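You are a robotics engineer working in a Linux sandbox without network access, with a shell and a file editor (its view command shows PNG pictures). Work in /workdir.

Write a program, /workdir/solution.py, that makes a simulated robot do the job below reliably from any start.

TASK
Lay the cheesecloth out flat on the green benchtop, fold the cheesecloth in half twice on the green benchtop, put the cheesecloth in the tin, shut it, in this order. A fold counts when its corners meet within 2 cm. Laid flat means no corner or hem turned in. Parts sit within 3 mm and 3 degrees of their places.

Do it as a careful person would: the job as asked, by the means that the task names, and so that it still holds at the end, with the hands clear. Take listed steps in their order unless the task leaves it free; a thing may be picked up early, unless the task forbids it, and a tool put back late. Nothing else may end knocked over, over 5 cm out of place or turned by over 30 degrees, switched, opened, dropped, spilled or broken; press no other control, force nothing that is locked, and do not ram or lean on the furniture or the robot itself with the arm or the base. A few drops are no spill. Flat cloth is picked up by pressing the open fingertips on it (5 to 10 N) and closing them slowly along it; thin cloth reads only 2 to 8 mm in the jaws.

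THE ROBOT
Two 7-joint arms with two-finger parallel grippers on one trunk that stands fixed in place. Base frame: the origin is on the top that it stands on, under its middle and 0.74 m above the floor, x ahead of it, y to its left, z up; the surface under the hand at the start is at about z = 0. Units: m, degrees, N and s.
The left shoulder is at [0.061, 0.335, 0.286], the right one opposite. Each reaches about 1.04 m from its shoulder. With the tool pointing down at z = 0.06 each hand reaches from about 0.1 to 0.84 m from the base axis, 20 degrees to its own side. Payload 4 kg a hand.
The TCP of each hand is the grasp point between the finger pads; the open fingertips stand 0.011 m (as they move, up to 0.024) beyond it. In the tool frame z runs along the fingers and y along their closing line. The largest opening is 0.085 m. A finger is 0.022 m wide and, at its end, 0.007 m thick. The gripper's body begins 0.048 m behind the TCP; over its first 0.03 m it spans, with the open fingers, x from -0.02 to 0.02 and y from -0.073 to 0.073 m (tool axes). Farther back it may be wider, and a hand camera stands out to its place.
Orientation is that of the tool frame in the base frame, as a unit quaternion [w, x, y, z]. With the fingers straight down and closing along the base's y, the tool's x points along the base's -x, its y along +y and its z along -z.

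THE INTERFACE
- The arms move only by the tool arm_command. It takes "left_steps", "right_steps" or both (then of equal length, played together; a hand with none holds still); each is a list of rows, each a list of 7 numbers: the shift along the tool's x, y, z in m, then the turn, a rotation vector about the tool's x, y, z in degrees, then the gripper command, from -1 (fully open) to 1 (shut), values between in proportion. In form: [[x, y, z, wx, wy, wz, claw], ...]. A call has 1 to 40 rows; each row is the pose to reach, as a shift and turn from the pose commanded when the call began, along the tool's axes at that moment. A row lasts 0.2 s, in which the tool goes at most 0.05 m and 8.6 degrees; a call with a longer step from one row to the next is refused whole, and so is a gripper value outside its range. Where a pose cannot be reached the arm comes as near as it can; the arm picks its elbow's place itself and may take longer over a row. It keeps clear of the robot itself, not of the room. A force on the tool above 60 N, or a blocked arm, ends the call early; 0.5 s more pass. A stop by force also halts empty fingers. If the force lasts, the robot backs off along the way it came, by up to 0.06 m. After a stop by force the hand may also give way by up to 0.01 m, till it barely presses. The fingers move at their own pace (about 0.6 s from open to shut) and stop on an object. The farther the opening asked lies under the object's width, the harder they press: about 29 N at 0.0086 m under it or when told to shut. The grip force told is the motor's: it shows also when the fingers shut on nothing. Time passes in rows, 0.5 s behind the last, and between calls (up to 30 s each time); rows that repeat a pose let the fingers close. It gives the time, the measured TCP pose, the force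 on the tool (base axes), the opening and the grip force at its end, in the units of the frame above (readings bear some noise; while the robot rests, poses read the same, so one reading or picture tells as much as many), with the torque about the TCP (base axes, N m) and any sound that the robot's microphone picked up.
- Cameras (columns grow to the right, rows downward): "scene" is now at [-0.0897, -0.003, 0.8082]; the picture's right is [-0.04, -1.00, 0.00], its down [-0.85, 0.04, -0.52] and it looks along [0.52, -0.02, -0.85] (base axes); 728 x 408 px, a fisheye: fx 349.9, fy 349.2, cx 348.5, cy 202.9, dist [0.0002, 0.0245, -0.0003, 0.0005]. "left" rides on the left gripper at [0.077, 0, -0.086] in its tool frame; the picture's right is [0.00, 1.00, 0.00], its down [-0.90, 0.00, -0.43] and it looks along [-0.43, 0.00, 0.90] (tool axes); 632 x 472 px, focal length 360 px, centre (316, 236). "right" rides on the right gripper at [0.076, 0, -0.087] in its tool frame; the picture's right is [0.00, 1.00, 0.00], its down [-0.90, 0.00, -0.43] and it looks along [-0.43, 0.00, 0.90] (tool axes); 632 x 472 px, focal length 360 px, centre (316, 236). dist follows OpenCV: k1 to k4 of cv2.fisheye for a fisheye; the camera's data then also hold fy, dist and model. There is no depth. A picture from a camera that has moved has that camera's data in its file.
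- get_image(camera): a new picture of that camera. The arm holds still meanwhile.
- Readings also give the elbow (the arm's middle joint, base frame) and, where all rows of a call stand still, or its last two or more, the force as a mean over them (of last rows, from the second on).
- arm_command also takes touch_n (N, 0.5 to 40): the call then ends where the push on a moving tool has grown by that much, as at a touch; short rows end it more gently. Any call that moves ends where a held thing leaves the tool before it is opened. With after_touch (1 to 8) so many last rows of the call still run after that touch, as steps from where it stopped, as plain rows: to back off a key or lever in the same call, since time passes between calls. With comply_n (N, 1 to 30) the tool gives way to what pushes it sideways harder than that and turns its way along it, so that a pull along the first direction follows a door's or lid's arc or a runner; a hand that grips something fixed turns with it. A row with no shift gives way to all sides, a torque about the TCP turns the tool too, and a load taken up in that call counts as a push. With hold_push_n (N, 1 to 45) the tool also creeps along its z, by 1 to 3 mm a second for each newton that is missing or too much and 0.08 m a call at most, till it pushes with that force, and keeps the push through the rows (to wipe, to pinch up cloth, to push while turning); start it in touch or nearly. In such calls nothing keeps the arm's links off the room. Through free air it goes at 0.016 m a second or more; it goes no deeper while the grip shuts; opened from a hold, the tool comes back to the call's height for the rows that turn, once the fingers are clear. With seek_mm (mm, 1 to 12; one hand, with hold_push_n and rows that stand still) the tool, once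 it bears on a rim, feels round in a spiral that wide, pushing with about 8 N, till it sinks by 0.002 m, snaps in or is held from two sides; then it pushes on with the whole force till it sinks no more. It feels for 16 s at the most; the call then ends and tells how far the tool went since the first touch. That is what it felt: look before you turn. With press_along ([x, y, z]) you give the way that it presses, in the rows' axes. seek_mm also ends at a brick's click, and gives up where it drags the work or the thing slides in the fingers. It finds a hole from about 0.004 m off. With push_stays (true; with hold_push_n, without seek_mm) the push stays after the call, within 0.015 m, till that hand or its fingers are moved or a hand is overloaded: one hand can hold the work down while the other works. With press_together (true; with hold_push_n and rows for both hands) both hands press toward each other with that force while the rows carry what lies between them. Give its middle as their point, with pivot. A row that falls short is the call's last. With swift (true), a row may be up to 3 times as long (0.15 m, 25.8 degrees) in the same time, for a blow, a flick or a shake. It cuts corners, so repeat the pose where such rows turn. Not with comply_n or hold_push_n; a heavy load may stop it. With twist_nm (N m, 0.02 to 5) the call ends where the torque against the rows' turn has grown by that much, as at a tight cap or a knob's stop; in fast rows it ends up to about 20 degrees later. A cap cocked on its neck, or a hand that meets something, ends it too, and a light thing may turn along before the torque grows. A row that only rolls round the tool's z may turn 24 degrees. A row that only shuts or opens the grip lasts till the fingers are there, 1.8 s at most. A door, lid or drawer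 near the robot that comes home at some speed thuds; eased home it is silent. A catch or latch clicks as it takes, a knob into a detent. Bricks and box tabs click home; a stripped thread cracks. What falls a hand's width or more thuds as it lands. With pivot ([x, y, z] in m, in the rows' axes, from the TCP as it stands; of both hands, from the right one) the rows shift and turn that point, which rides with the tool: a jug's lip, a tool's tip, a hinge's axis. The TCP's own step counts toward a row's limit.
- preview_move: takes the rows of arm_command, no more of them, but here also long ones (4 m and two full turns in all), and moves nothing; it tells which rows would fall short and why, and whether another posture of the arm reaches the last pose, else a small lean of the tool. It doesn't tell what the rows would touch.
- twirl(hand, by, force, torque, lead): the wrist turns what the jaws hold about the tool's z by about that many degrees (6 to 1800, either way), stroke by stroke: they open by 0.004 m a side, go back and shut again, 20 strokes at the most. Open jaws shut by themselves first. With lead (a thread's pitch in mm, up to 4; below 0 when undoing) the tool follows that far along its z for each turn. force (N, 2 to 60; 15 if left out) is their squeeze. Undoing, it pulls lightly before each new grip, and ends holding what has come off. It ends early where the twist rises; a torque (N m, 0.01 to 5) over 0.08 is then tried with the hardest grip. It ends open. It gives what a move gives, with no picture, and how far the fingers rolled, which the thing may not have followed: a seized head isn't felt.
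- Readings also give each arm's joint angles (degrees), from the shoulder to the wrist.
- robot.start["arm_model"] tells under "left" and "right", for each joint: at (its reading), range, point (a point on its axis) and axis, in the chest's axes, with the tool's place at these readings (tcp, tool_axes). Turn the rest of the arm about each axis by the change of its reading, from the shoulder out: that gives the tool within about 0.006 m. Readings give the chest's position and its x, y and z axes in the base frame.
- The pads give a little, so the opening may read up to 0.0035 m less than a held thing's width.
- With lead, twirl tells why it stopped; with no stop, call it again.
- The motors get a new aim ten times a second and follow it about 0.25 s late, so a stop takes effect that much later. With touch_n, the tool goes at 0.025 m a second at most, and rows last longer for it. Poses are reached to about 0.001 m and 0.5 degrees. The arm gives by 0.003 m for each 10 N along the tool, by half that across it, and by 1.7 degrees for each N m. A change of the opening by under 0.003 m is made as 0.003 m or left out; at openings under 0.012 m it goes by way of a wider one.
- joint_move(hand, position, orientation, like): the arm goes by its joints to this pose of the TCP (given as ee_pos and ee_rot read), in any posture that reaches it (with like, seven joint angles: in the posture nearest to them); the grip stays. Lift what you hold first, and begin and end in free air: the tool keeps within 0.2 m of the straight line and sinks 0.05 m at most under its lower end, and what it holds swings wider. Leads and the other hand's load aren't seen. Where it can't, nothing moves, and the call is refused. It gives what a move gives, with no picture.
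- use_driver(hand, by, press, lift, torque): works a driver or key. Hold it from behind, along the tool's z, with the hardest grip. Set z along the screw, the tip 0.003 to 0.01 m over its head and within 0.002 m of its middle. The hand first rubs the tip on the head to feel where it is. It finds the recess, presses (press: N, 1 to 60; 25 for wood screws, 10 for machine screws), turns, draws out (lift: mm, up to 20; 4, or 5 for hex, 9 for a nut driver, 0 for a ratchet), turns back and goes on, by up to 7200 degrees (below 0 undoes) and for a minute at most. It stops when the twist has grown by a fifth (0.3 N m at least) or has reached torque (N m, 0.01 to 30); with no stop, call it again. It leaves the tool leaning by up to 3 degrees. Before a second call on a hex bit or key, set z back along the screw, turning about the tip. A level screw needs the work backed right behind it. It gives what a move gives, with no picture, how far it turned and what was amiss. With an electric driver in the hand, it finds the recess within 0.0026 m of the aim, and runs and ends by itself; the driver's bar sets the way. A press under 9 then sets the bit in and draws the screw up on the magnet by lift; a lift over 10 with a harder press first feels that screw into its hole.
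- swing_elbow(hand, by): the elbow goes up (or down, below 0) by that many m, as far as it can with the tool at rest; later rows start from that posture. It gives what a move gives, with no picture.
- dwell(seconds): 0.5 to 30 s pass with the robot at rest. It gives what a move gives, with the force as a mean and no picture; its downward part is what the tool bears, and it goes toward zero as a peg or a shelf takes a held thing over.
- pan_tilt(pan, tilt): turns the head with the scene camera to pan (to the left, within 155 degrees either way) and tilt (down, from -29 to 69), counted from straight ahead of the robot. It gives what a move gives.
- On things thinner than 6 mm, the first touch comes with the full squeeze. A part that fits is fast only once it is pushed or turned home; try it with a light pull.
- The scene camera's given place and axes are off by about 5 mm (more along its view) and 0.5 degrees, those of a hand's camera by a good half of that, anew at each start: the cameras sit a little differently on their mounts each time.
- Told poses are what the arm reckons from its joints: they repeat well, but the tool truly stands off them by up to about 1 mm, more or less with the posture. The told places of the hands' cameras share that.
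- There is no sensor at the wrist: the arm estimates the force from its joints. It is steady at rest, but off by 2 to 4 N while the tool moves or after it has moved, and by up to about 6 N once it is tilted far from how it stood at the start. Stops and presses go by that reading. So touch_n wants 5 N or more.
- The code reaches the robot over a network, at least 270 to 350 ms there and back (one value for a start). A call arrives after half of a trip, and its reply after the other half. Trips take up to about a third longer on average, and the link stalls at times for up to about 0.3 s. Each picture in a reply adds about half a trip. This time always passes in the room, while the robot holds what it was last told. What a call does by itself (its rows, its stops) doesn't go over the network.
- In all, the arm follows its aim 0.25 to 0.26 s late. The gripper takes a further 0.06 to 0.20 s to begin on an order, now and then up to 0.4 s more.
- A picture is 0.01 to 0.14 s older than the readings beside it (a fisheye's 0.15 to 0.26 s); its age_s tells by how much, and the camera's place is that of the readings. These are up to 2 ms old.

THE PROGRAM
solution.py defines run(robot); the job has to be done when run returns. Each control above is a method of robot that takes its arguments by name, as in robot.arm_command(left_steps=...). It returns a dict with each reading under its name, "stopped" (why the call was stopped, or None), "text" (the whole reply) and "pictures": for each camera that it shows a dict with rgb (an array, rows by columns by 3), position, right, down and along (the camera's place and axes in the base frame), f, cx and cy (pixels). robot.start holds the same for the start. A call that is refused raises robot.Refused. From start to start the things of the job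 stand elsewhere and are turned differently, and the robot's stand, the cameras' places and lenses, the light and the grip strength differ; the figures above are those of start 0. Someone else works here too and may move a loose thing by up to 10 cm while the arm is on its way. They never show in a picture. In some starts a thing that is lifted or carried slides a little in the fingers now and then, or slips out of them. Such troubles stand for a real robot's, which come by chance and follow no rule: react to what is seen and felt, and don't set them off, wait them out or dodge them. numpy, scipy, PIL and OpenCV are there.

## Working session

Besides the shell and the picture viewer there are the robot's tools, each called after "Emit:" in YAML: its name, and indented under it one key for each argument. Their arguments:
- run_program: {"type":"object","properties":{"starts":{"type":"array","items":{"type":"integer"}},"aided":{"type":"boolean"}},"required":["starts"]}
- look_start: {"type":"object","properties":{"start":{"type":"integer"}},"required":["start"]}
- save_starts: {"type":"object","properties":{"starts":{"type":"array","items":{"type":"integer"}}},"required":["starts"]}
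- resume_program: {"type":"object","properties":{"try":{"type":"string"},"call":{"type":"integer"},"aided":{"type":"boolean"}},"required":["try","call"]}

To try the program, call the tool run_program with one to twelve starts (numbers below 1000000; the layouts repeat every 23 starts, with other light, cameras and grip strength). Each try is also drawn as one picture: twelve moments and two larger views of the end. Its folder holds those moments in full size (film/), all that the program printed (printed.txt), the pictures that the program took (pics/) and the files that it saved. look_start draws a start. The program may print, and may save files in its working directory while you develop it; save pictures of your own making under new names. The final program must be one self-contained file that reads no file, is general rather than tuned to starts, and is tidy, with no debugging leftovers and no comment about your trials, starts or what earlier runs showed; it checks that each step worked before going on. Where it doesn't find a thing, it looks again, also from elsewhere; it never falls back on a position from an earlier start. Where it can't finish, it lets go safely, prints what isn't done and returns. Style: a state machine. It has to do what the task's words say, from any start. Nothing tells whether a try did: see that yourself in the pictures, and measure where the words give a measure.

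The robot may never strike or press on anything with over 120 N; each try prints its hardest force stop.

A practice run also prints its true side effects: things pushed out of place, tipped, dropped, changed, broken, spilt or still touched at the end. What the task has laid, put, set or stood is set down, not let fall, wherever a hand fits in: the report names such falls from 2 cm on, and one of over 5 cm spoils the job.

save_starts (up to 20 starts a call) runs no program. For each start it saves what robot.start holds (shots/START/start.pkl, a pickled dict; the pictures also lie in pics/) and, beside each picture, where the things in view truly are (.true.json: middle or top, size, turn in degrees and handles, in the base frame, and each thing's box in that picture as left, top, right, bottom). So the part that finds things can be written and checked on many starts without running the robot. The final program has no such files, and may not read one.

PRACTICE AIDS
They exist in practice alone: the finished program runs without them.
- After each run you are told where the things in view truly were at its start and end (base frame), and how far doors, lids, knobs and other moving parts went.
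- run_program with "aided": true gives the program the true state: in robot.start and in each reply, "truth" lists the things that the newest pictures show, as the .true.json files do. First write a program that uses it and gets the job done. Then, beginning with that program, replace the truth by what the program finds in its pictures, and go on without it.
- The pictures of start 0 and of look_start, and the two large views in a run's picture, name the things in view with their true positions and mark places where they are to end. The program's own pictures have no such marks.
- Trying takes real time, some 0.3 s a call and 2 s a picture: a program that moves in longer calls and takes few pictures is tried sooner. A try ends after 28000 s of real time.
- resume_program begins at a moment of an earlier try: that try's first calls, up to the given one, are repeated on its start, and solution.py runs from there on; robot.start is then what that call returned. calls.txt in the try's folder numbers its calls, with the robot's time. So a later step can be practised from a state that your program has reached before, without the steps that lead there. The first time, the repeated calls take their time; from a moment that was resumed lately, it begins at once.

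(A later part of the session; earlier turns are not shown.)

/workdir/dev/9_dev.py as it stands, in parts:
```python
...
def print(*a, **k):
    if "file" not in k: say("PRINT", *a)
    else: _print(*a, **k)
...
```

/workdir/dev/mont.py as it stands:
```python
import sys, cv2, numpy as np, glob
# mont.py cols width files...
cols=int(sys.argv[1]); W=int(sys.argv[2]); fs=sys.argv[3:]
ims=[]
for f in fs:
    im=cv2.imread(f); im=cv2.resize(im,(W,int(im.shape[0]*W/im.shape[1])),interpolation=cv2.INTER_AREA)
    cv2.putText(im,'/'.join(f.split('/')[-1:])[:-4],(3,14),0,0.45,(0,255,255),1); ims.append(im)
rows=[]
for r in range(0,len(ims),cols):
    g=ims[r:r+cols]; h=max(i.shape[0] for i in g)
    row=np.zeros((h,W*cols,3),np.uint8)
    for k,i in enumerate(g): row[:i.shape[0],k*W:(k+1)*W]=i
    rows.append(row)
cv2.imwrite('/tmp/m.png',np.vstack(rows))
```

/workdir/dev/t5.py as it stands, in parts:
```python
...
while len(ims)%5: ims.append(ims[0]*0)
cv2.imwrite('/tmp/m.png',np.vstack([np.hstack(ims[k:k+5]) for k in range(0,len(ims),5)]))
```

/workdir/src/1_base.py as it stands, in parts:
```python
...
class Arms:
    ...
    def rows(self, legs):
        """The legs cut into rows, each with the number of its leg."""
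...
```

```bash
cd /workdir; cat > dev/sum.py <<'EOF'
import sys, glob, re, json
import numpy as np
for d in sorted(glob.glob('/workdir/runs/%s_*'%sys.argv[1]), key=lambda s:int(s.split('start')[-1])):
    out=[]
    for l in open(d+'/log.txt'):
        if l.startswith('STATE'):
            n=l.split()[1]
            if n not in('inspect',): out.append(n)
        elif l.startswith('  TRUE'):
            t=json.loads(l[7:])
            if t:
                c=np.array(t['own_corners']); sp=max(np.linalg.norm(a-b) for a in c for b in c); sx=max(np.linalg.norm((a-b)[:2]) for a in c for b in c)
                pr=sorted(np.linalg.norm(c[i]-c[j]) for i in range(4) for j in range(i))
                out.append('[%d%%'%(t['lies_open']*100)+(' K%.0f/%.0f'%(sp*1000,sx*1000) if sp<0.08 else ' p%.0f,%.0f'%(pr[0]*1000,pr[1]*1000) if pr[1]<0.07 and t['lies_open']>0.4 else '')+']')
        elif l.startswith('PRINT'): out.append('<'+l[6:].strip()[:75]+'>')
        elif l.startswith('CRASH'): out.append('CRASH')
        elif l.startswith('END'): out.append(' '.join(l.split()[1:3]))
    print(d.split('start')[-1]+':',' '.join(out))
EOF
python3 dev/sum.py 036; grep -h "BOX" runs/036_*/log.txt | cut -c1-150 | sed 's/np.float64//g'
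```

```text
0: survey make_room [25%] spread [31%] spread [42%] spread [45%] spread [43%] spread [83%] spread [88%] spread [97%] <Stopped, as 'spread' was tried too often. Not done: lay the cloth flat, fol> t=307.4 real=738
1: survey make_room [27%] spread [47%] spread [97%] fold_once [49% p19,19] fold_again [25% K20/17] spread <spread: the load slipped out of the fingers> [26%] spread [57%] spread [92%] spread [95%] fold_once <fold_once: the left hand fell short of its pose> [95%] fold_once [52% p29,34] spread [53% p31,68] <Stopped, as 'spread' was tried too often. Not done: lay the cloth flat, fol> t=437.3 real=959
2: survey make_room [28%] spread [27%] spread <spread: the left hand fell short of its pose> [27%] spread [44%] spread [33%] spread [56%] spread [91%] spread [90%] <Stopped, as 'spread' was tried too often. Not done: lay the cloth flat, fol> t=338.4 real=829
3: survey make_room <make_room: the load slipped out of the fingers> survey make_room [26%] spread [91%] spread [97%] fold_once [49% p15,20] spread [51% p10,14] spread [46%] spread [66%] spread [68%] spread [79%] <Stopped, as 'spread' was tried too often. Not done: lay the cloth flat, fol> t=409.2 real=912
4: survey make_room [28%] spread [97%] spread [96%] spread [98%] spread [94%] spread <inspect: the left hand fell short of its pose> <inspect: the left hand fell short of its pose> <inspect: the left hand fell short of its pose> <inspect: the left hand fell short of its pose> <inspect: the left hand fell short of its pose> <inspect: the left hand fell short of its pose> <inspect: the left hand fell short of its pose> <inspect: the left hand fell short of its pose> <inspect: the left hand fell short of its pose> <Stopped, as 'inspect' was tried too often. Not done: lay the cloth flat, fo> t=268.6 real=601
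5: survey make_room [27%] spread [38%] spread [41%] spread [43%] spread [49%] spread [34%] spread <spread: the left hand fell short of its pose> [17%] spread <spread: the left hand fell short of its pose> [21%] <Stopped, as 'spread' was tried too often. Not done: lay the cloth flat, fol> t=324.8 real=731
7: survey make_room [27%] spread <spread: the left hand fell short of its pose> <inspect: the left hand fell short of its pose> <inspect: the left hand fell short of its pose> <inspect: the left hand fell short of its pose> <inspect: the left hand fell short of its pose> <inspect: the left hand fell short of its pose> <inspect: the left hand fell short of its pose> <inspect: the left hand fell short of its pose> <inspect: the left hand fell short of its pose> <inspect: the left hand fell short of its pose> <inspect: the left hand fell short of its pose> <inspect: the left hand fell short of its pose> <inspect: the left hand fell short of its pose> <inspect: the left hand fell short of its pose> <Stopped, as 'inspect' was tried too often. Not done: lay the cloth flat, fo> t=105.1 real=167
8: survey make_room [28%] spread [42%] spread [47%] spread [46%] spread <spread: the load slipped out of the fingers> [28%] spread [30%] spread <spread: the load slipped out of the fingers> [34%] spread [77%] <Stopped, as 'spread' was tried too often. Not done: lay the cloth flat, fol> t=363.4 real=901
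13: survey make_room [27%] spread [75%] spread [41%] spread <spread: the fingers closed on nothing> [41%] spread [41%] spread [45%] spread [51%] spread [40%] <Stopped, as 'spread' was tried too often. Not done: lay the cloth flat, fol> t=348.6 real=893
14: survey make_room [25%] spread [46%] spread [98%] fold_once <fold_once: the left hand fell short of its pose> [98%] fold_once [51% p3,14] fold_again [25% K28/13] stow check_tin [26% K31/22] bring_lid bring_lid shut <shut: the load slipped out of the fingers> bring_lid shut <shut: the lid did not go into the tin> bring_lid shut <shut: the lid did not go into the tin> bring_lid shut check_lid finish <Done: the cloth is folded twice and lies in the shut tin.> t=426.6 real=790
16: survey make_room [28%] spread [45%] spread [42%] spread [45%] spread [98%] spread [96%] spread [95%] spread [96%] <Stopped, as 'spread' was tried too often. Not done: lay the cloth flat, fol> t=311.6 real=768
19: survey make_room [27%] spread [46%] spread [85%] spread [97%] fold_once [49% p7,10] fold_again [26%] stow check_tin [27%] bring_lid bring_lid shut <shut: the load slipped out of the fingers> bring_lid shut <shut: the load slipped out of the fingers> bring_lid shut <shut: the load slipped out of the fingers> bring_lid shut check_lid finish <Done: the cloth is folded twice and lies in the shut tin.> t=371.1 real=772
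  BOX tin left [0.351, 0.3189] z 0.0499 tilt 0.00 ('err', [0.0, -1.1], -0.57, 'true', [0.351, 0.32, 0.023], 0)
  BOX lid right [0.3522, -0.3692] z 0.0080 tilt 0.43 ('err', [-1.8, -0.2], -0.5, 'true', [0.354, -0.369, 0.022], 0)
  BOX tin left [0.2996, 0.3427] z 0.0501 tilt 0.00 ('err', [-0.4, 0.7], 0.62, 'true', [0.3, 0.342, 0.023], 0)
  BOX lid right [0.4315, -0.334] z 0.0064 tilt 0.27 ('err', [1.5, 2.0], 0.0, 'true', [0.43, -0.336, 0.022], 0)
  BOX tin right [0.3457, -0.2722] z 0.0462 tilt 0.00 ('err', [-0.3, -1.2], -0.02, 'true', [0.346, -0.271, 0.023], 0)
  BOX lid left [0.2588, 0.3461] z 0.0110 tilt 0.13 ('err', [-4.2, -3.9], -0.38, 'true', [0.263, 0.35, 0.022], 0)
  BOX tin left [0.3309, 0.3409] z 0.0469 tilt 0.00 ('err', [0.9, 0.9], 0.66, 'true', [0.33, 0.34, 0.023], 0)
  BOX tin left [0.331, 0.3406] z 0.0473 tilt 0.00 ('err', [1.0, 0.6], 0.54, 'true', [0.33, 0.34, 0.023], 0)
  BOX lid right [0.3591, -0.4604] z 0.0091 tilt 0.46 ('err', [1.1, -0.4], -0.0, 'true', [0.358, -0.46, 0.022], 0)
  BOX tin left [0.3309, 0.3403] z 0.0478 tilt 0.00 ('err', [0.9, 0.3], 0.6, 'true', [0.33, 0.34, 0.023], 0)
  BOX lid left [0.2924, -0.1782] z 0.0101 tilt 0.80 ('err', [1.4, -0.2], 0.26, 'true', [0.291, -0.178, 0.022], 0)
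  BOX tin left [0.3309, 0.3406] z 0.0479 tilt 0.00 ('err', [0.9, 0.6], 0.55, 'true', [0.33, 0.34, 0.023], 0)
  BOX lid left [0.3026, -0.1719] z 0.0100 tilt 0.29 ('err', [0.6, 0.1], -0.14, 'true', [0.302, -0.172, 0.022], 0)
  BOX tin left [0.3309, 0.3404] z 0.0477 tilt 0.00 ('err', [0.9, 0.4], 0.58, 'true', [0.33, 0.34, 0.023], 0)
  BOX lid left [0.3037, -0.1708] z 0.0100 tilt 0.53 ('err', [0.7, 0.2], 0.03, 'true', [0.303, -0.171, 0.022], 0)
  BOX tin left [0.3311, 0.3406] z 0.0477 tilt 0.00 ('err', [1.1, 0.6], 0.68, 'true', [0.33, 0.34, 0.023], 0)
  BOX lid left [0.3042, -0.1708] z 0.0103 tilt 0.50 ('err', [0.2, 0.2], -0.31, 'true', [0.304, -0.171, 0.022], 0)
  BOX lid left [0.3318, 0.3419] z 0.0466 tilt 0.28 ('err', [0.8, 0.9], 0.47, 'true', [0.331, 0.341, 0.059], 0)
  BOX tin left [0.4386, 0.3601] z 0.0489 tilt 0.00 ('err', [-0.4, 0.1], 0.12, 'true', [0.439, 0.36, 0.023], 0)
  BOX tin left [0.4714, 0.3851] z 0.0477 tilt 0.00 ('err', [0.4, -0.9], -0.58, 'true', [0.471, 0.386, 0.023], 0)
  BOX tin left [0.4714, 0.3851] z 0.0477 tilt 0.00 ('err', [0.4, -0.9], -0.56, 'true', [0.471, 0.386, 0.023], 0)
  BOX lid right [0.3501, -0.4416] z 0.0081 tilt 0.56 ('err', [0.1, -2.6], -0.01, 'true', [0.35, -0.439, 0.022], 0)
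  BOX tin left [0.4714, 0.3851] z 0.0480 tilt 0.00 ('err', [0.4, -0.9], -0.6, 'true', [0.471, 0.386, 0.023], 0)
  BOX lid left [0.2862, -0.1789] z 0.0126 tilt 0.32 ('err', [0.2, -0.9], -0.54, 'true', [0.286, -0.178, 0.022], 0)
  BOX tin left [0.4713, 0.3851] z 0.0480 tilt 0.00 ('err', [0.3, -0.9], -0.57, 'true', [0.471, 0.386, 0.023], 0)
  BOX lid left [0.3165, -0.1543] z 0.0121 tilt 0.33 ('err', [-0.5, -1.3], -0.47, 'true', [0.317, -0.153, 0.022], 0)
  BOX tin left [0.471, 0.3849] z 0.0479 tilt 0.00 ('err', [0.0, -1.1], -0.55, 'true', [0.471, 0.386, 0.023], 0)
  BOX lid left [0.3162, -0.1552] z 0.0124 tilt 0.35 ('err', [0.2, -1.2], -0.47, 'true', [0.316, -0.154, 0.022], 0)
  BOX tin left [0.4713, 0.385] z 0.0479 tilt 0.00 ('err', [0.3, -1.0], -0.51, 'true', [0.471, 0.386, 0.023], 0)
  BOX lid left [0.3161, -0.1552] z 0.0124 tilt 0.69 ('err', [0.1, -0.2], -0.47, 'true', [0.316, -0.155, 0.022], 0)
  BOX lid left [0.4716, 0.3843] z 0.0492 tilt 0.13 ('err', [0.6, -0.7], -0.52, 'true', [0.471, 0.385, 0.059], 0)
  BOX tin left [0.2616, 0.5413] z 0.0458 tilt 0.00 ('err', [-0.4, 0.3], -0.38, 'true', [0.262, 0.541, 0.023], 0)
  BOX lid left [0.2247, -0.029] z 0.0099 tilt 0.41 ('err', [0.7, 1.0], -0.08, 'true', [0.224, -0.03, 0.022], 0)
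  BOX tin left [0.6254, 0.396] z 0.0472 tilt 0.00 ('err', [0.4, -0.0], -0.01, 'true', [0.625, 0.396, 0.023], 0)
  BOX lid left [0.1927, -0.0985] z 0.0104 tilt 0.23 ('err', [-0.3, -0.5], 0.28, 'true', [0.193, -0.098, 0.022], 0)
  BOX tin left [0.6256, 0.396] z 0.0472 tilt 0.00 ('err', [0.6, -0.0], -0.04, 'true', [0.625, 0.396, 0.023], 0)
  BOX lid left [0.1946, -0.0963] z 0.0106 tilt 0.30 ('err', [-0.4, -0.3], 0.31, 'true', [0.195, -0.096, 0.022], 0)
  BOX tin left [0.4327, 0.3581] z 0.0483 tilt 0.00 ('err', [-0.3, 0.1], 0.35, 'true', [0.433, 0.358, 0.023], 0)
  BOX lid right [0.325, -0.3433] z 0.0149 tilt 0.51 ('err', [1.0, -3.3], 0.12, 'true', [0.324, -0.34, 0.022], 0)
  BOX tin left [0.3427, 0.3091] z 0.0544 tilt 0.00 ('err', [-2.3, 0.1], -0.62, 'true', [0.345, 0.309, 0.023], 0)
  BOX lid left [0.3214, -0.3257] z 0.0184 tilt 0.15 ('err', [-1.6, 1.3], -0.27, 'true', [0.323, -0.327, 0.022], 0)
  BOX tin left [0.3074, 0.31] z 0.0516 tilt 0.00 ('err', [0.4, -0.0], 0.36, 'true', [0.307, 0.31, 0.023], 0)
  BOX lid right [0.3255, -0.3906] z 0.0133 tilt 0.46 ('err', [-0.5, -2.6], -0.37, 'true', [0.326, -0.388, 0.022], 0)
  BOX tin left [0.6469, 0.3252] z 0.0491 tilt 0.00 ('err', [0.9, 0.2], -0.46, 'true', [0.646, 0.325, 0.023], 0)
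  BOX lid left [0.2215, -0.1074] z 0.0126 tilt 0.42 ('err', [-0.5, -0.4], -0.1, 'true', [0.222, -0.107, 0.022], 0)
```

```bash
cd /workdir; cat > dev/seq.py <<'EOF'
import sys, cv2, numpy as np, glob
# seq.py run cell ncols starts...
run=sys.argv[1]; W=int(sys.argv[2]); N=int(sys.argv[3]); rows=[]
for s in sys.argv[4:]:
    fs=sorted(glob.glob(f'/workdir/runs/{run}_start{s}/v*.png'))
    for k0 in range(0,len(fs),N):
        row=np.zeros((W,W*N,3),np.uint8)
        for k,f in enumerate(fs[k0:k0+N]):
            im=cv2.resize(cv2.imread(f),(W,W),interpolation=cv2.INTER_AREA); cv2.putText(im,s+':'+f.split('/')[-1][1:3],(3,14),0,0.45,(0,255,255),1); row[:,k*W:(k+1)*W]=im
        rows.append(row)
cv2.imwrite('/tmp/m.png',np.vstack(rows))
EOF
python3 dev/seq.py 036 250 8 0 2 8 13 16 4
```

```text
(no output)
```

View /tmp/m.png

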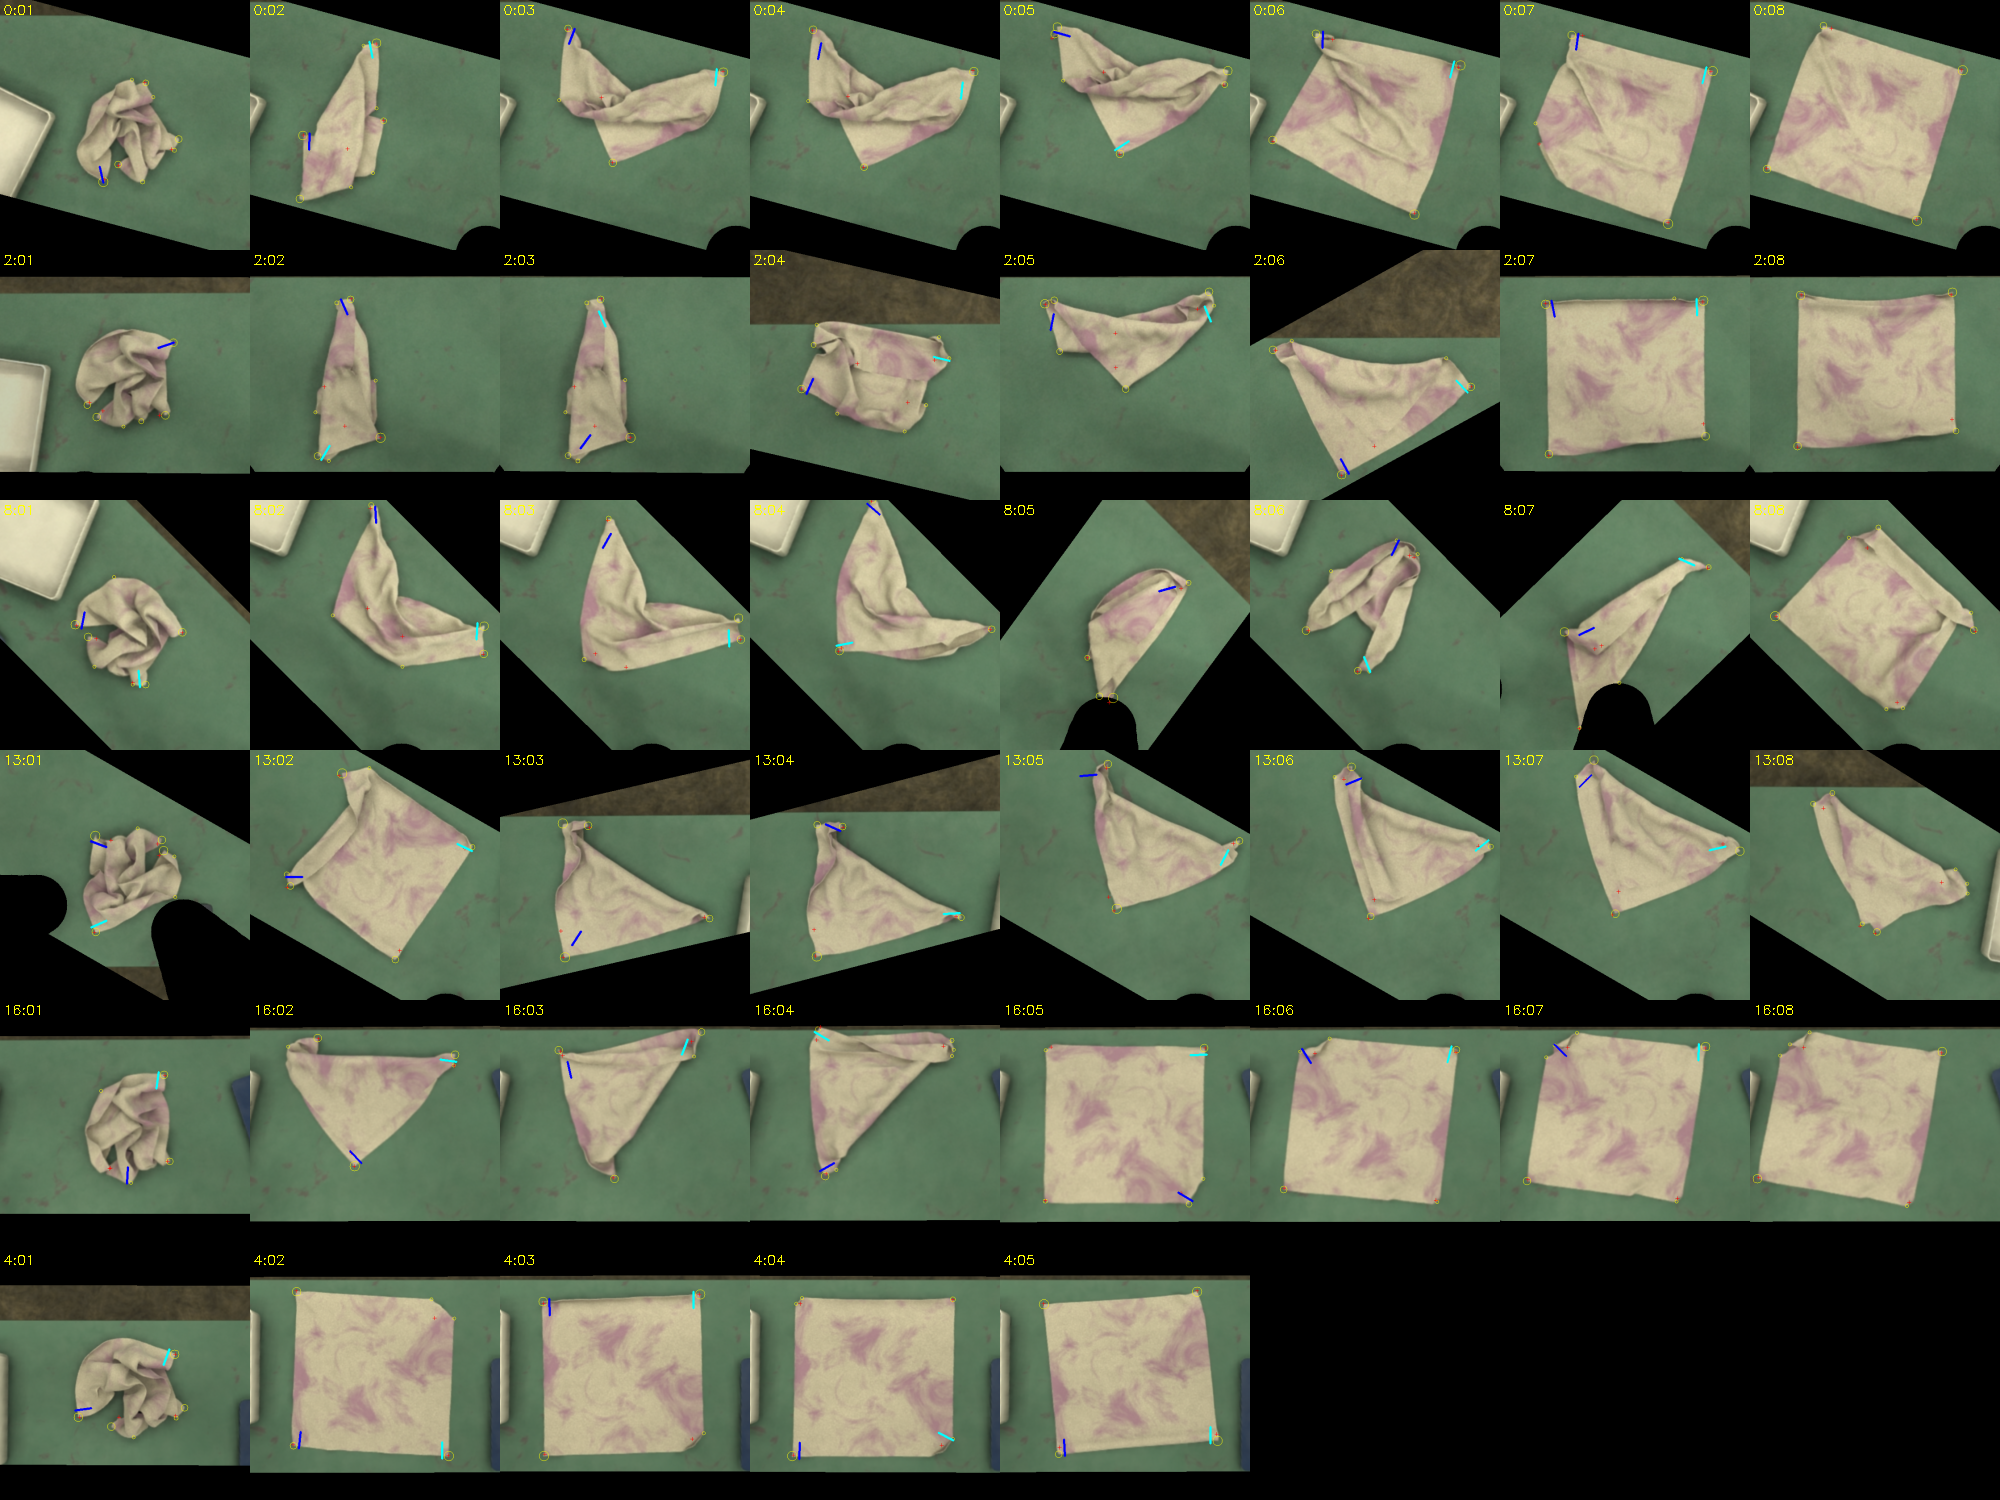

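```bash
cd /workdir; python3 dev/mont.py 4 480 runs/036_start4/v0[2-5]*.png runs/036_start16/v0[5-6]*.png runs/036_start2/v0[78]*.png; grep -E "HELD|TRUE|SHAPE|PINCH" runs/036_start4/log.txt | cut -c1-250
```

```text
  SHAPE area 0.0365 whole True sides [0.2643, 0.1504, 0.2061, 0.0883] blunt [0.005, 0.018, 0.004, 0.005] wavy 0.0703 creases 4650 corners [[0.456, 0.093], [0.415, -0.168], [0.561, -0.131], [0.543, 0.074]]
  TRUE {"own_corners": [[0.415, -0.137, 0.001], [0.412, -0.01, 0.001], [0.412, 0.079, 0.007], [0.553, -0.136, 0.002]], "lies_open": 0.29, "top_z": 0.067}
  PINCH [('left', [0.432, 0.052], -82, -172, [-0.0, 3.0], 0.0, False), ('right', [0.528, -0.111], 160, -290, [3.0, -1.0], 0.0, False)]
  HELD {"own_corners": [[0.229, -0.197, 0.003], [0.242, 0.153, 0.001], [0.558, 0.151, 0.006], [0.541, -0.162, 0.001]], "lies_open": 0.94, "top_z": 0.02}
  SHAPE area 0.1230 whole True sides [0.3378, 0.3439, 0.3476, 0.3541] blunt [0.001, 0.013, 0.002, 0.004] wavy 0.0121 creases 0 corners [[0.231, -0.186], [0.569, -0.187], [0.604, 0.155], [0.256, 0.167]]
  TRUE {"own_corners": [[0.234, -0.185, 0.003], [0.258, 0.163, 0.001], [0.603, 0.156, 0.001], [0.542, -0.154, 0.001]], "lies_open": 0.97, "top_z": 0.01}
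  PINCH [('left', [0.287, 0.146], -6, -276, [-4.0, -5.0], 0.07, False), ('right', [0.264, -0.171], -1, -91, [-3.0, 10.0], 0.15, False)]
  HELD {"own_corners": [[0.559, -0.196, 0.013], [0.56, 0.159, 0.006], [0.237, 0.159, 0.013], [0.269, -0.172, 0.031]], "lies_open": 0.9, "top_z": 0.031}
  SHAPE area 0.1240 whole True sides [0.359, 0.334, 0.3552, 0.3474] blunt [0.001, 0.012, 0.001, 0.002] wavy 0.0156 creases 0 corners [[0.232, 0.161], [0.262, -0.197], [0.596, -0.189], [0.579, 0.166]]
  TRUE {"own_corners": [[0.595, -0.187, 0.006], [0.575, 0.162, 0.015], [0.237, 0.159, 0.012], [0.271, -0.171, 0.031]], "lies_open": 0.96, "top_z": 0.031}
  PINCH [('left', [0.548, 0.148], 181, -269, [3.0, 0.0], 0.0, False), ('right', [0.564, -0.174], 180, -90, [3.0, 0.0], 0.0, False)]
  HELD {"own_corners": [[0.56, -0.196, 0.01], [0.56, 0.143, 0.012], [0.235, 0.162, 0.012], [0.257, -0.17, 0.031]], "lies_open": 0.92, "top_z": 0.031}
  SHAPE area 0.1256 whole True sides [0.3357, 0.3571, 0.3579, 0.3587] blunt [0.011, 0.006, 0.01, 0.001] wavy 0.0173 creases 0 corners [[0.251, -0.194], [0.587, -0.2], [0.589, 0.157], [0.231, 0.164]]
  TRUE {"own_corners": [[0.583, -0.195, 0.001], [0.574, 0.147, 0.014], [0.235, 0.162, 0.012], [0.257, -0.17, 0.031]], "lies_open": 0.98, "top_z": 0.031}
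  PINCH [('left', [0.263, 0.148], -3, -273, [-3.0, -10.0], 0.15, False), ('right', [0.285, -0.163], 62, -28, [7.0, -7.0], 0.15, False)]
  HELD {"own_corners": [[0.282, -0.226, 0.001], [0.251, 0.126, 0.007], [0.559, 0.168, 0.018], [0.573, -0.177, 0.027]], "lies_open": 0.91, "top_z": 0.027}
  SHAPE area 0.1200 whole True sides [0.3623, 0.334, 0.3519, 0.3409] blunt [0.005, 0.0, 0.004, 0.003] wavy 0.0058 creases 0 corners [[0.234, 0.132], [0.268, -0.229], [0.599, -0.188], [0.574, 0.163]]
  TRUE {"own_corners": [[0.282, -0.226, 0.001], [0.252, 0.126, 0.007], [0.574, 0.162, 0.001], [0.603, -0.182, 0.001]], "lies_open": 0.94, "top_z": 0.01}
  PINCH [('left', [0.27, 0.116], 2, -268, [-3.0, -0.0], 0.0, False), ('right', [0.298, -0.212], 0, -90, [-3.0, 15.0], 0.22, False)]
  HELD {"own_corners": [[0.554, -0.182, 0.003], [0.562, 0.145, 0.017], [0.265, 0.165, 0.002], [0.265, -0.189, 0.005]], "lies_open": 0.85, "top_z": 0.026}
```

View /tmp/m.png

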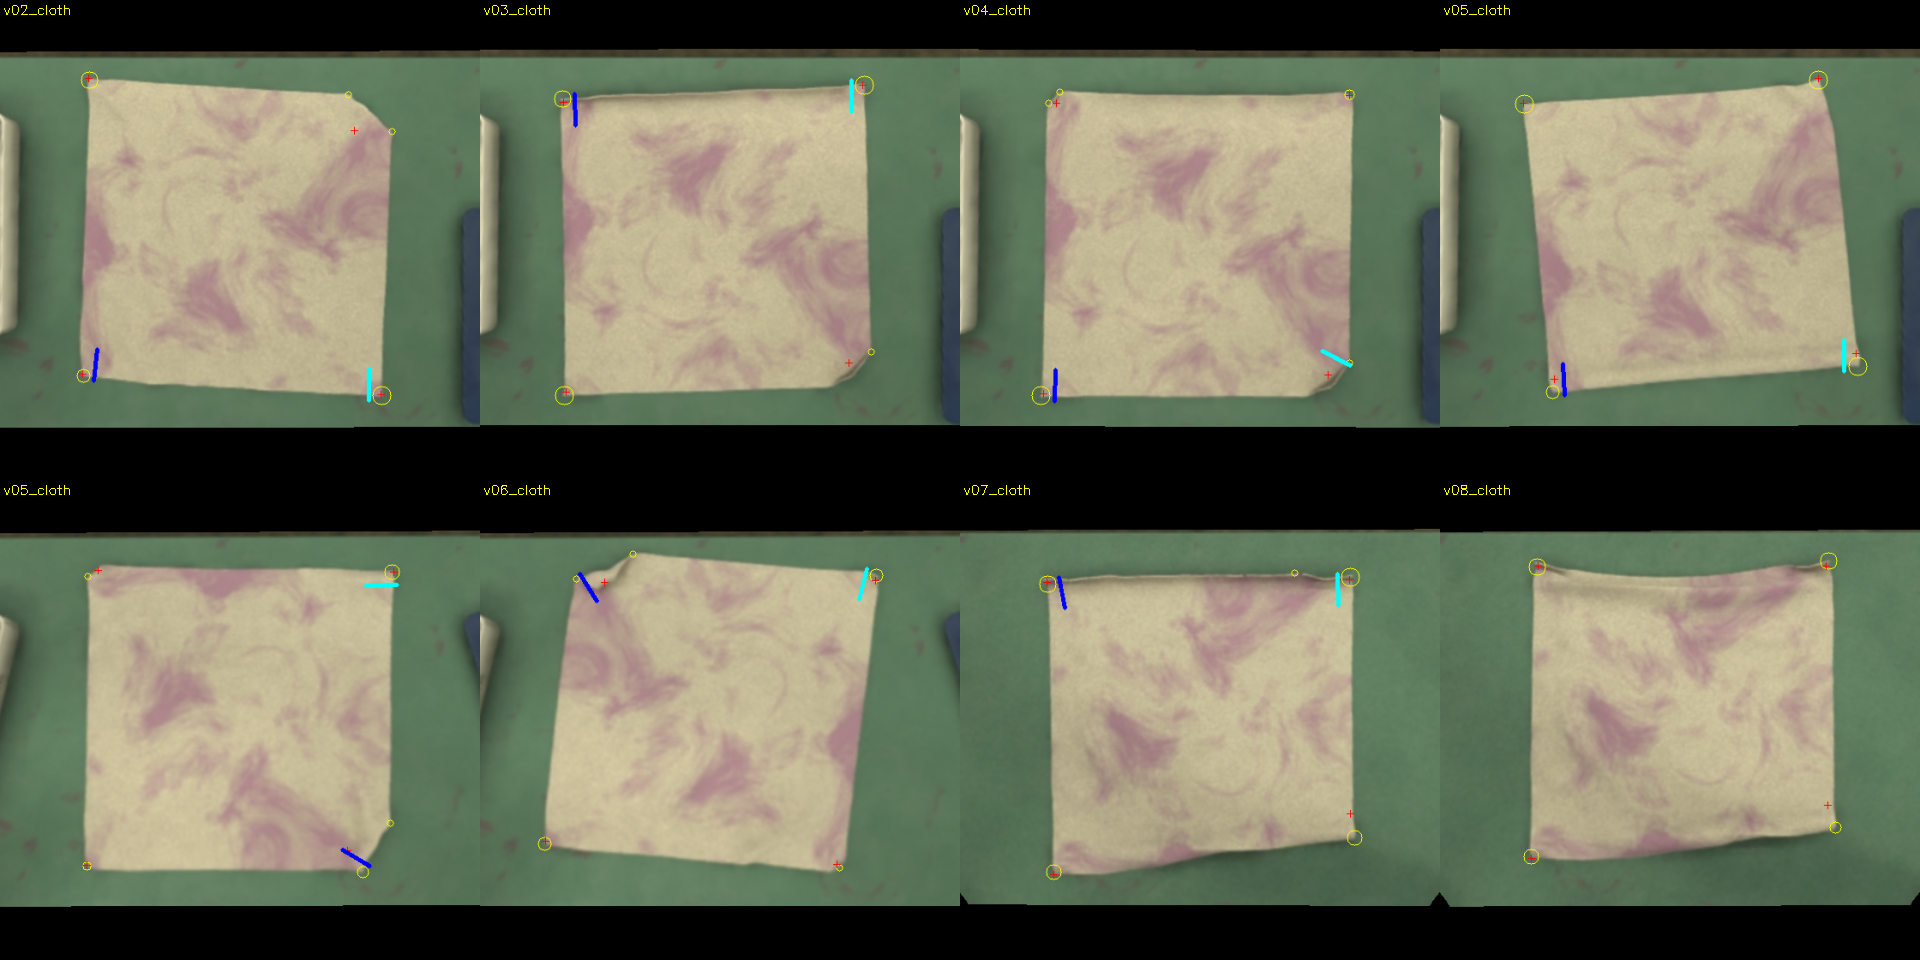

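```bash
cd /workdir; for s in 7 4 14 1 2; do echo "== $s"; grep -B4 -m1 "fell short" runs/036_start$s/log.txt | cut -c1-230; done; echo; grep -A3 "fell short" runs/036_start7/log.txt | sed -n 2,12p | cut -c1-200;  ls runs/036_start7 runs/036_start7/pics | head -40
```

```text
== 7
  TRUE {"own_corners": [[0.264, -0.091, 0.001], [0.32, 0.015, 0.002], [0.35, 0.002, 0.007], [0.423, -0.158, 0.003]], "lies_open": 0.27, "top_z": 0.067}
STATE spread t=72.1 real=128
  PINCH [('left', [0.285, 0.005], -173, -83, [0.0, 20.0], np.float64(0.38), False), ('right', [0.407, -0.127], 136, -134, [2.0, -2.0], 0.0, False)]
    #27 t=78.7 rows=20   ('l', [0.305, 0.016, 0.114], [1.0, 0.0, 1.0], 0.0364) ('r', [0.421, -0.141, 0.087], [-3.0, -0.0, -1.0], 0.0372)
PRINT spread: the left hand fell short of its pose
== 4
  HELD {"own_corners": [[0.554, -0.182, 0.003], [0.562, 0.145, 0.017], [0.265, 0.165, 0.002], [0.265, -0.189, 0.005]], "lies_open": 0.85, "top_z": 0.026}
    #79 t=242.9 rows=8   ('l', [0.596, 0.142, 0.073], [-2.0, -1.0, -1.0], 0.0295) ('r', [0.597, -0.184, 0.073], [-0.0, 1.0, -1.0], 0.0295)
STATE inspect t=242.9 real=567
    #80 t=246.7 rows=21   ('l', [0.488, 0.045, 0.32], [-3.0, -1.0, 0.0], 0.0853) ('r', [0.479, -0.523, 0.214], [-0.0, 2.0, 0.0], 0.0853)
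PRINT inspect: the left hand fell short of its pose
== 14
  TRUE {"own_corners": [[0.172, -0.155, 0.017], [0.483, -0.261, 0.016], [0.569, 0.07, 0.015], [0.247, 0.161, 0.001]], "lies_open": 0.98, "top_z": 0.017}
STATE fold_once t=123.4 real=303
  PINCH [('left', [0.181, -0.147], 75, -195, [-1.0, -3.0], 0.0, False), ('right', [0.483, -0.228], 75, -195, [-1.0, -3.0], 0.0, False)]
    #39 t=131.6 rows=16   ('l', [0.184, -0.161, 0.173], [1.0, -0.0, -2.0], 0.0376) ('r', [0.477, -0.247, 0.153], [-1.0, 2.0, -2.0], 0.0368)
PRINT fold_once: the left hand fell short of its pose
== 1
  TRUE {"own_corners": [[0.244, -0.204, 0.001], [0.261, 0.14, 0.003], [0.604, 0.132, 0.002], [0.589, -0.201, 0.015]], "lies_open": 0.95, "top_z": 0.015}
STATE fold_once t=352.7 real=842
  PINCH [('left', [0.258, -0.178], 88, -182, [-0.0, -3.0], 0.0, False), ('right', [0.579, -0.182], 88, -182, [-0.0, -3.0], 0.0, False)]
    #115 t=359.6 rows=20   ('l', [0.272, -0.181, 0.19], [-0.0, 2.0, 2.0], 0.0373) ('r', [0.577, -0.247, 0.161], [-1.0, -0.0, 0.0], 0.0373)
PRINT fold_once: the left hand fell short of its pose
== 2
  TRUE {"own_corners": [[0.169, -0.013, 0.013], [0.283, 0.113, 0.001], [0.195, 0.067, 0.002], [0.48, 0.053, 0.001]], "lies_open": 0.27, "top_z": 0.038}
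STATE spread t=115.3 real=222
  PINCH [('left', [0.445, 0.061], -155, -245, [3.0, 1.0], 0.0, False), ('right', [0.151, 0.101], -31, 59, [0.0, 6.0], np.float64(0.81), False)]
    #38 t=124.9 rows=37   ('l', [0.396, 0.033, 0.264], [0.0, -1.0, 2.0], 0.0367) ('r', [0.411, -0.1, 0.196], [-1.0, 1.0, -2.0], 0.0376)
PRINT spread: the left hand fell short of its pose

    #28 t=80.3 rows=2   ('l', [0.306, 0.015, 0.115], [0.0, -0.0, 0.0], 0.0668)
    #29 t=81.5 rows=1   ('l', [0.306, 0.015, 0.153], [-0.0, -0.0, -2.0], 0.0665)
    #30 t=82.9 rows=2   ('r', [0.421, -0.141, 0.087], [-1.0, 1.0, -1.0], 0.0672)
--
PRINT inspect: the left hand fell short of its pose
STATE inspect t=89.5 real=146
    #34 t=90.9 rows=7   ('l', [0.251, -0.03, 0.401], [-0.0, 0.0, -1.0], 0.0852) ('r', [0.309, -0.602, 0.253], [-2.0, -1.0, -1.0], 0.0852)
PRINT inspect: the left hand fell short of its pose
STATE inspect t=90.9 real=148
    #35 t=92.3 rows=7   ('l', [0.25, -0.03, 0.407], [-1.0, 1.0, -1.0], 0.0852) ('r', [0.292, -0.615, 0.256], [-3.0, -3.0, -2.0], 0.0852)
PRINT inspect: the left hand fell short of its pose
runs/036_start7:
calls.txt
film
film.png
log.txt
pics
printed.txt
solution.py
v01_cloth.png

runs/036_start7/pics:
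000_left.json
000_left.png
000_right.json
000_right.png
000_scene.json
000_scene.png
004_scene.json
004_scene.png
007_scene.json
007_scene.png
010_left.json
010_left.png
012_left.json
012_left.png
015_left.json
015_left.png
018_left.json
018_left.png
021_right.json
021_right.png
035_left.json
035_left.png
```

```bash
cd /workdir; awk '/STATE shut/{f=1} f' runs/036_start14/log.txt | grep -v -E "BOX|get_image" | cut -c1-190 | head -48; echo;  grep -B3 "slipped" runs/036_start19/log.txt | cut -c1-190
```

```text
STATE shut t=261.2 real=615
    #87 t=265.4 rows=16   ('l', [0.314, 0.286, 0.367], [0.0, 2.0, -2.0], 0.0851) ('r', [0.212, -0.655, 0.275], [-1.0, 2.0, -2.0], 0.0851)
    #89 t=272.5 rows=26   ('l', [0.293, -0.122, 0.33], [-1.0, 0.0, -3.0], 0.0851) ('r', [0.213, -0.657, 0.274], [-2.0, 0.0, -1.0], 0.0851)
    #91 t=275.9 rows=8   ('l', [0.293, -0.178, 0.081], [-0.0, -1.0, -2.0], 0.0752)
    #92 t=278.5 rows=1 {'touch_n': 8}  ('l', [0.293, -0.178, 0.04], [-0.0, -0.0, -1.0], 0.0752)
    #93 t=281.4 rows=3   ('l', [0.292, -0.179, 0.04], [0.0, 2.0, -3.0], 0.0355)
    #94 t=283.6 rows=34  stopped in row 7 (left hand): the held thing left the tool; the comman ('l', [0.33, -0.129, 0.099], [0.0, 0.0, -3.0], 0.0)
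PRINT shut: the load slipped out of the fingers
    #95 t=286.1 rows=2   ('l', [0.33, -0.129, 0.098], [-1.0, 1.0, -2.0], 0.0301)
    #96 t=287.4 rows=2   ('l', [0.33, -0.129, 0.154], [-2.0, 1.0, -3.0], 0.0301)
STATE bring_lid t=287.4 real=643
STATE shut t=287.4 real=643
    #97 t=292.7 rows=22   ('l', [0.316, 0.287, 0.366], [0.0, -0.0, -4.0], 0.0851) ('r', [0.212, -0.656, 0.273], [-1.0, 1.0, -1.0], 0.0851)
    #99 t=299.8 rows=26   ('l', [0.292, -0.122, 0.328], [0.0, 0.0, -2.0], 0.0851) ('r', [0.212, -0.656, 0.275], [-1.0, 1.0, -2.0], 0.0851)
    #101 t=303.1 rows=8   ('l', [0.303, -0.172, 0.08], [-1.0, -1.0, -2.0], 0.0752)
    #102 t=305.6 rows=1 {'touch_n': 8}  ('l', [0.303, -0.171, 0.04], [-1.0, 1.0, -2.0], 0.0752)
    #103 t=307.6 rows=3   ('l', [0.303, -0.172, 0.041], [-2.0, 2.0, -1.0], 0.0355)
    #104 t=315.3 rows=34   ('l', [0.333, 0.34, 0.098], [-0.0, 0.0, -7.0], 0.036)
    #105 t=316.4 rows=1   ('l', [0.331, 0.341, 0.091], [1.0, 1.0, -5.0], 0.036)
    #106 t=317.9 rows=11 {'touch_n': 10} stopped in row 3 (left hand): the force on the tool changed by as much ('l', [0.331, 0.341, 0.091], [-1.0, 1.0, -4.0], 0.036)
    #107 t=319.0 rows=1   ('l', [0.331, 0.341, 0.097], [1.0, 0.0, -6.0], 0.036)
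    #108 t=326.1 rows=31   ('l', [0.303, -0.172, 0.05], [1.0, 1.0, -4.0], 0.036)
    #109 t=327.8 rows=3 {'touch_n': 8} stopped in row 3 (left hand): the force on the tool changed by as much ('l', [0.304, -0.173, 0.046], [0.0, 0.0, -5.0], 0.036)
    #110 t=329.5 rows=2   ('l', [0.303, -0.172, 0.046], [-0.0, 0.0, -4.0], 0.0749)
    #111 t=331.0 rows=3   ('l', [0.304, -0.172, 0.145], [-1.0, 0.0, -2.0], 0.0749)
PRINT shut: the lid did not go into the tin
    #112 t=332.6 rows=2   ('l', [0.304, -0.172, 0.145], [0.0, 1.0, -3.0], 0.0851)
    #113 t=333.7 rows=1   ('l', [0.304, -0.172, 0.155], [-2.0, -0.0, -3.0], 0.0851)
STATE bring_lid t=333.7 real=690
STATE shut t=333.7 real=690
    #114 t=339.1 rows=22   ('l', [0.315, 0.286, 0.367], [0.0, -0.0, -2.0], 0.0851) ('r', [0.212, -0.657, 0.274], [-1.0, 1.0, -1.0], 0.0851)
    #116 t=346.1 rows=26   ('l', [0.301, -0.115, 0.328], [1.0, -0.0, -2.0], 0.0851) ('r', [0.212, -0.656, 0.274], [1.0, 1.0, -2.0], 0.0851)
    #118 t=349.6 rows=8   ('l', [0.303, -0.17, 0.081], [-0.0, 0.0, -2.0], 0.0752)
    #119 t=352.2 rows=1 {'touch_n': 8}  ('l', [0.303, -0.171, 0.04], [0.0, -0.0, -3.0], 0.0752)
    #120 t=354.5 rows=3   ('l', [0.303, -0.171, 0.04], [-1.0, -1.0, -2.0], 0.0355)
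    #121 t=362.2 rows=34   ('l', [0.332, 0.341, 0.095], [-1.0, 1.0, -5.0], 0.0355)
    #122 t=363.3 rows=1   ('l', [0.33, 0.34, 0.091], [-0.0, 0.0, -5.0], 0.0355)
    #123 t=364.8 rows=11 {'touch_n': 10} stopped in row 3 (left hand): the force on the tool changed by as much ('l', [0.331, 0.34, 0.091], [-0.0, -0.0, -5.0], 0.0355)
    #124 t=365.8 rows=1   ('l', [0.33, 0.34, 0.097], [-2.0, -0.0, -5.0], 0.0355)
    #125 t=372.9 rows=31   ('l', [0.301, -0.171, 0.05], [0.0, 0.0, -5.0], 0.0355)
    #126 t=374.8 rows=4 {'touch_n': 8} stopped in row 4 (left hand): the force on the tool changed by as much ('l', [0.304, -0.171, 0.046], [-2.0, 1.0, -5.0], 0.0355)
    #127 t=376.5 rows=2   ('l', [0.303, -0.17, 0.046], [-1.0, 1.0, -3.0], 0.0749)
    #128 t=378.0 rows=3   ('l', [0.304, -0.17, 0.146], [1.0, 0.0, -3.0], 0.0749)
PRINT shut: the lid did not go into the tin
    #129 t=379.5 rows=2   ('l', [0.303, -0.17, 0.146], [1.0, 0.0, -3.0], 0.0851)
    #130 t=380.6 rows=1   ('l', [0.303, -0.17, 0.154], [-0.0, 1.0, -4.0], 0.0851)
STATE bring_lid t=380.6 real=740
STATE shut t=380.6 real=740

    #94 t=280.7 rows=1 {'touch_n': 8}  ('l', [0.286, -0.179, 0.04], [-0.0, 0.0, 0.0], 0.0751)
    #95 t=282.3 rows=3   ('l', [0.286, -0.179, 0.04], [0.0, 1.0, 1.0], 0.0355)
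    #96 t=284.7 rows=35  stopped in row 8 (left hand): the held thing left the tool; the comman ('l', [0.352, -0.124, 0.097], [0.0, -0.0, 1.0], 0.0)
PRINT shut: the load slipped out of the fingers
--
    #104 t=304.1 rows=1 {'touch_n': 8}  ('l', [0.316, -0.154, 0.04], [1.0, 1.0, -0.0], 0.0751)
    #105 t=305.9 rows=3   ('l', [0.317, -0.155, 0.041], [1.0, 1.0, 1.0], 0.0355)
    #106 t=307.5 rows=33  stopped in row 5 (left hand): the held thing left the tool; the comman ('l', [0.321, -0.15, 0.096], [-0.0, 1.0, -1.0], 0.0)
PRINT shut: the load slipped out of the fingers
--
    #114 t=325.9 rows=1 {'touch_n': 8}  ('l', [0.316, -0.155, 0.04], [1.0, 1.0, 0.0], 0.0751)
    #115 t=327.6 rows=3   ('l', [0.316, -0.156, 0.041], [1.0, 1.0, -1.0], 0.0355)
    #116 t=329.4 rows=33  stopped in row 5 (left hand): the held thing left the tool; the comman ('l', [0.317, -0.154, 0.096], [1.0, 0.0, -0.0], 0.0)
PRINT shut: the load slipped out of the fingers
```

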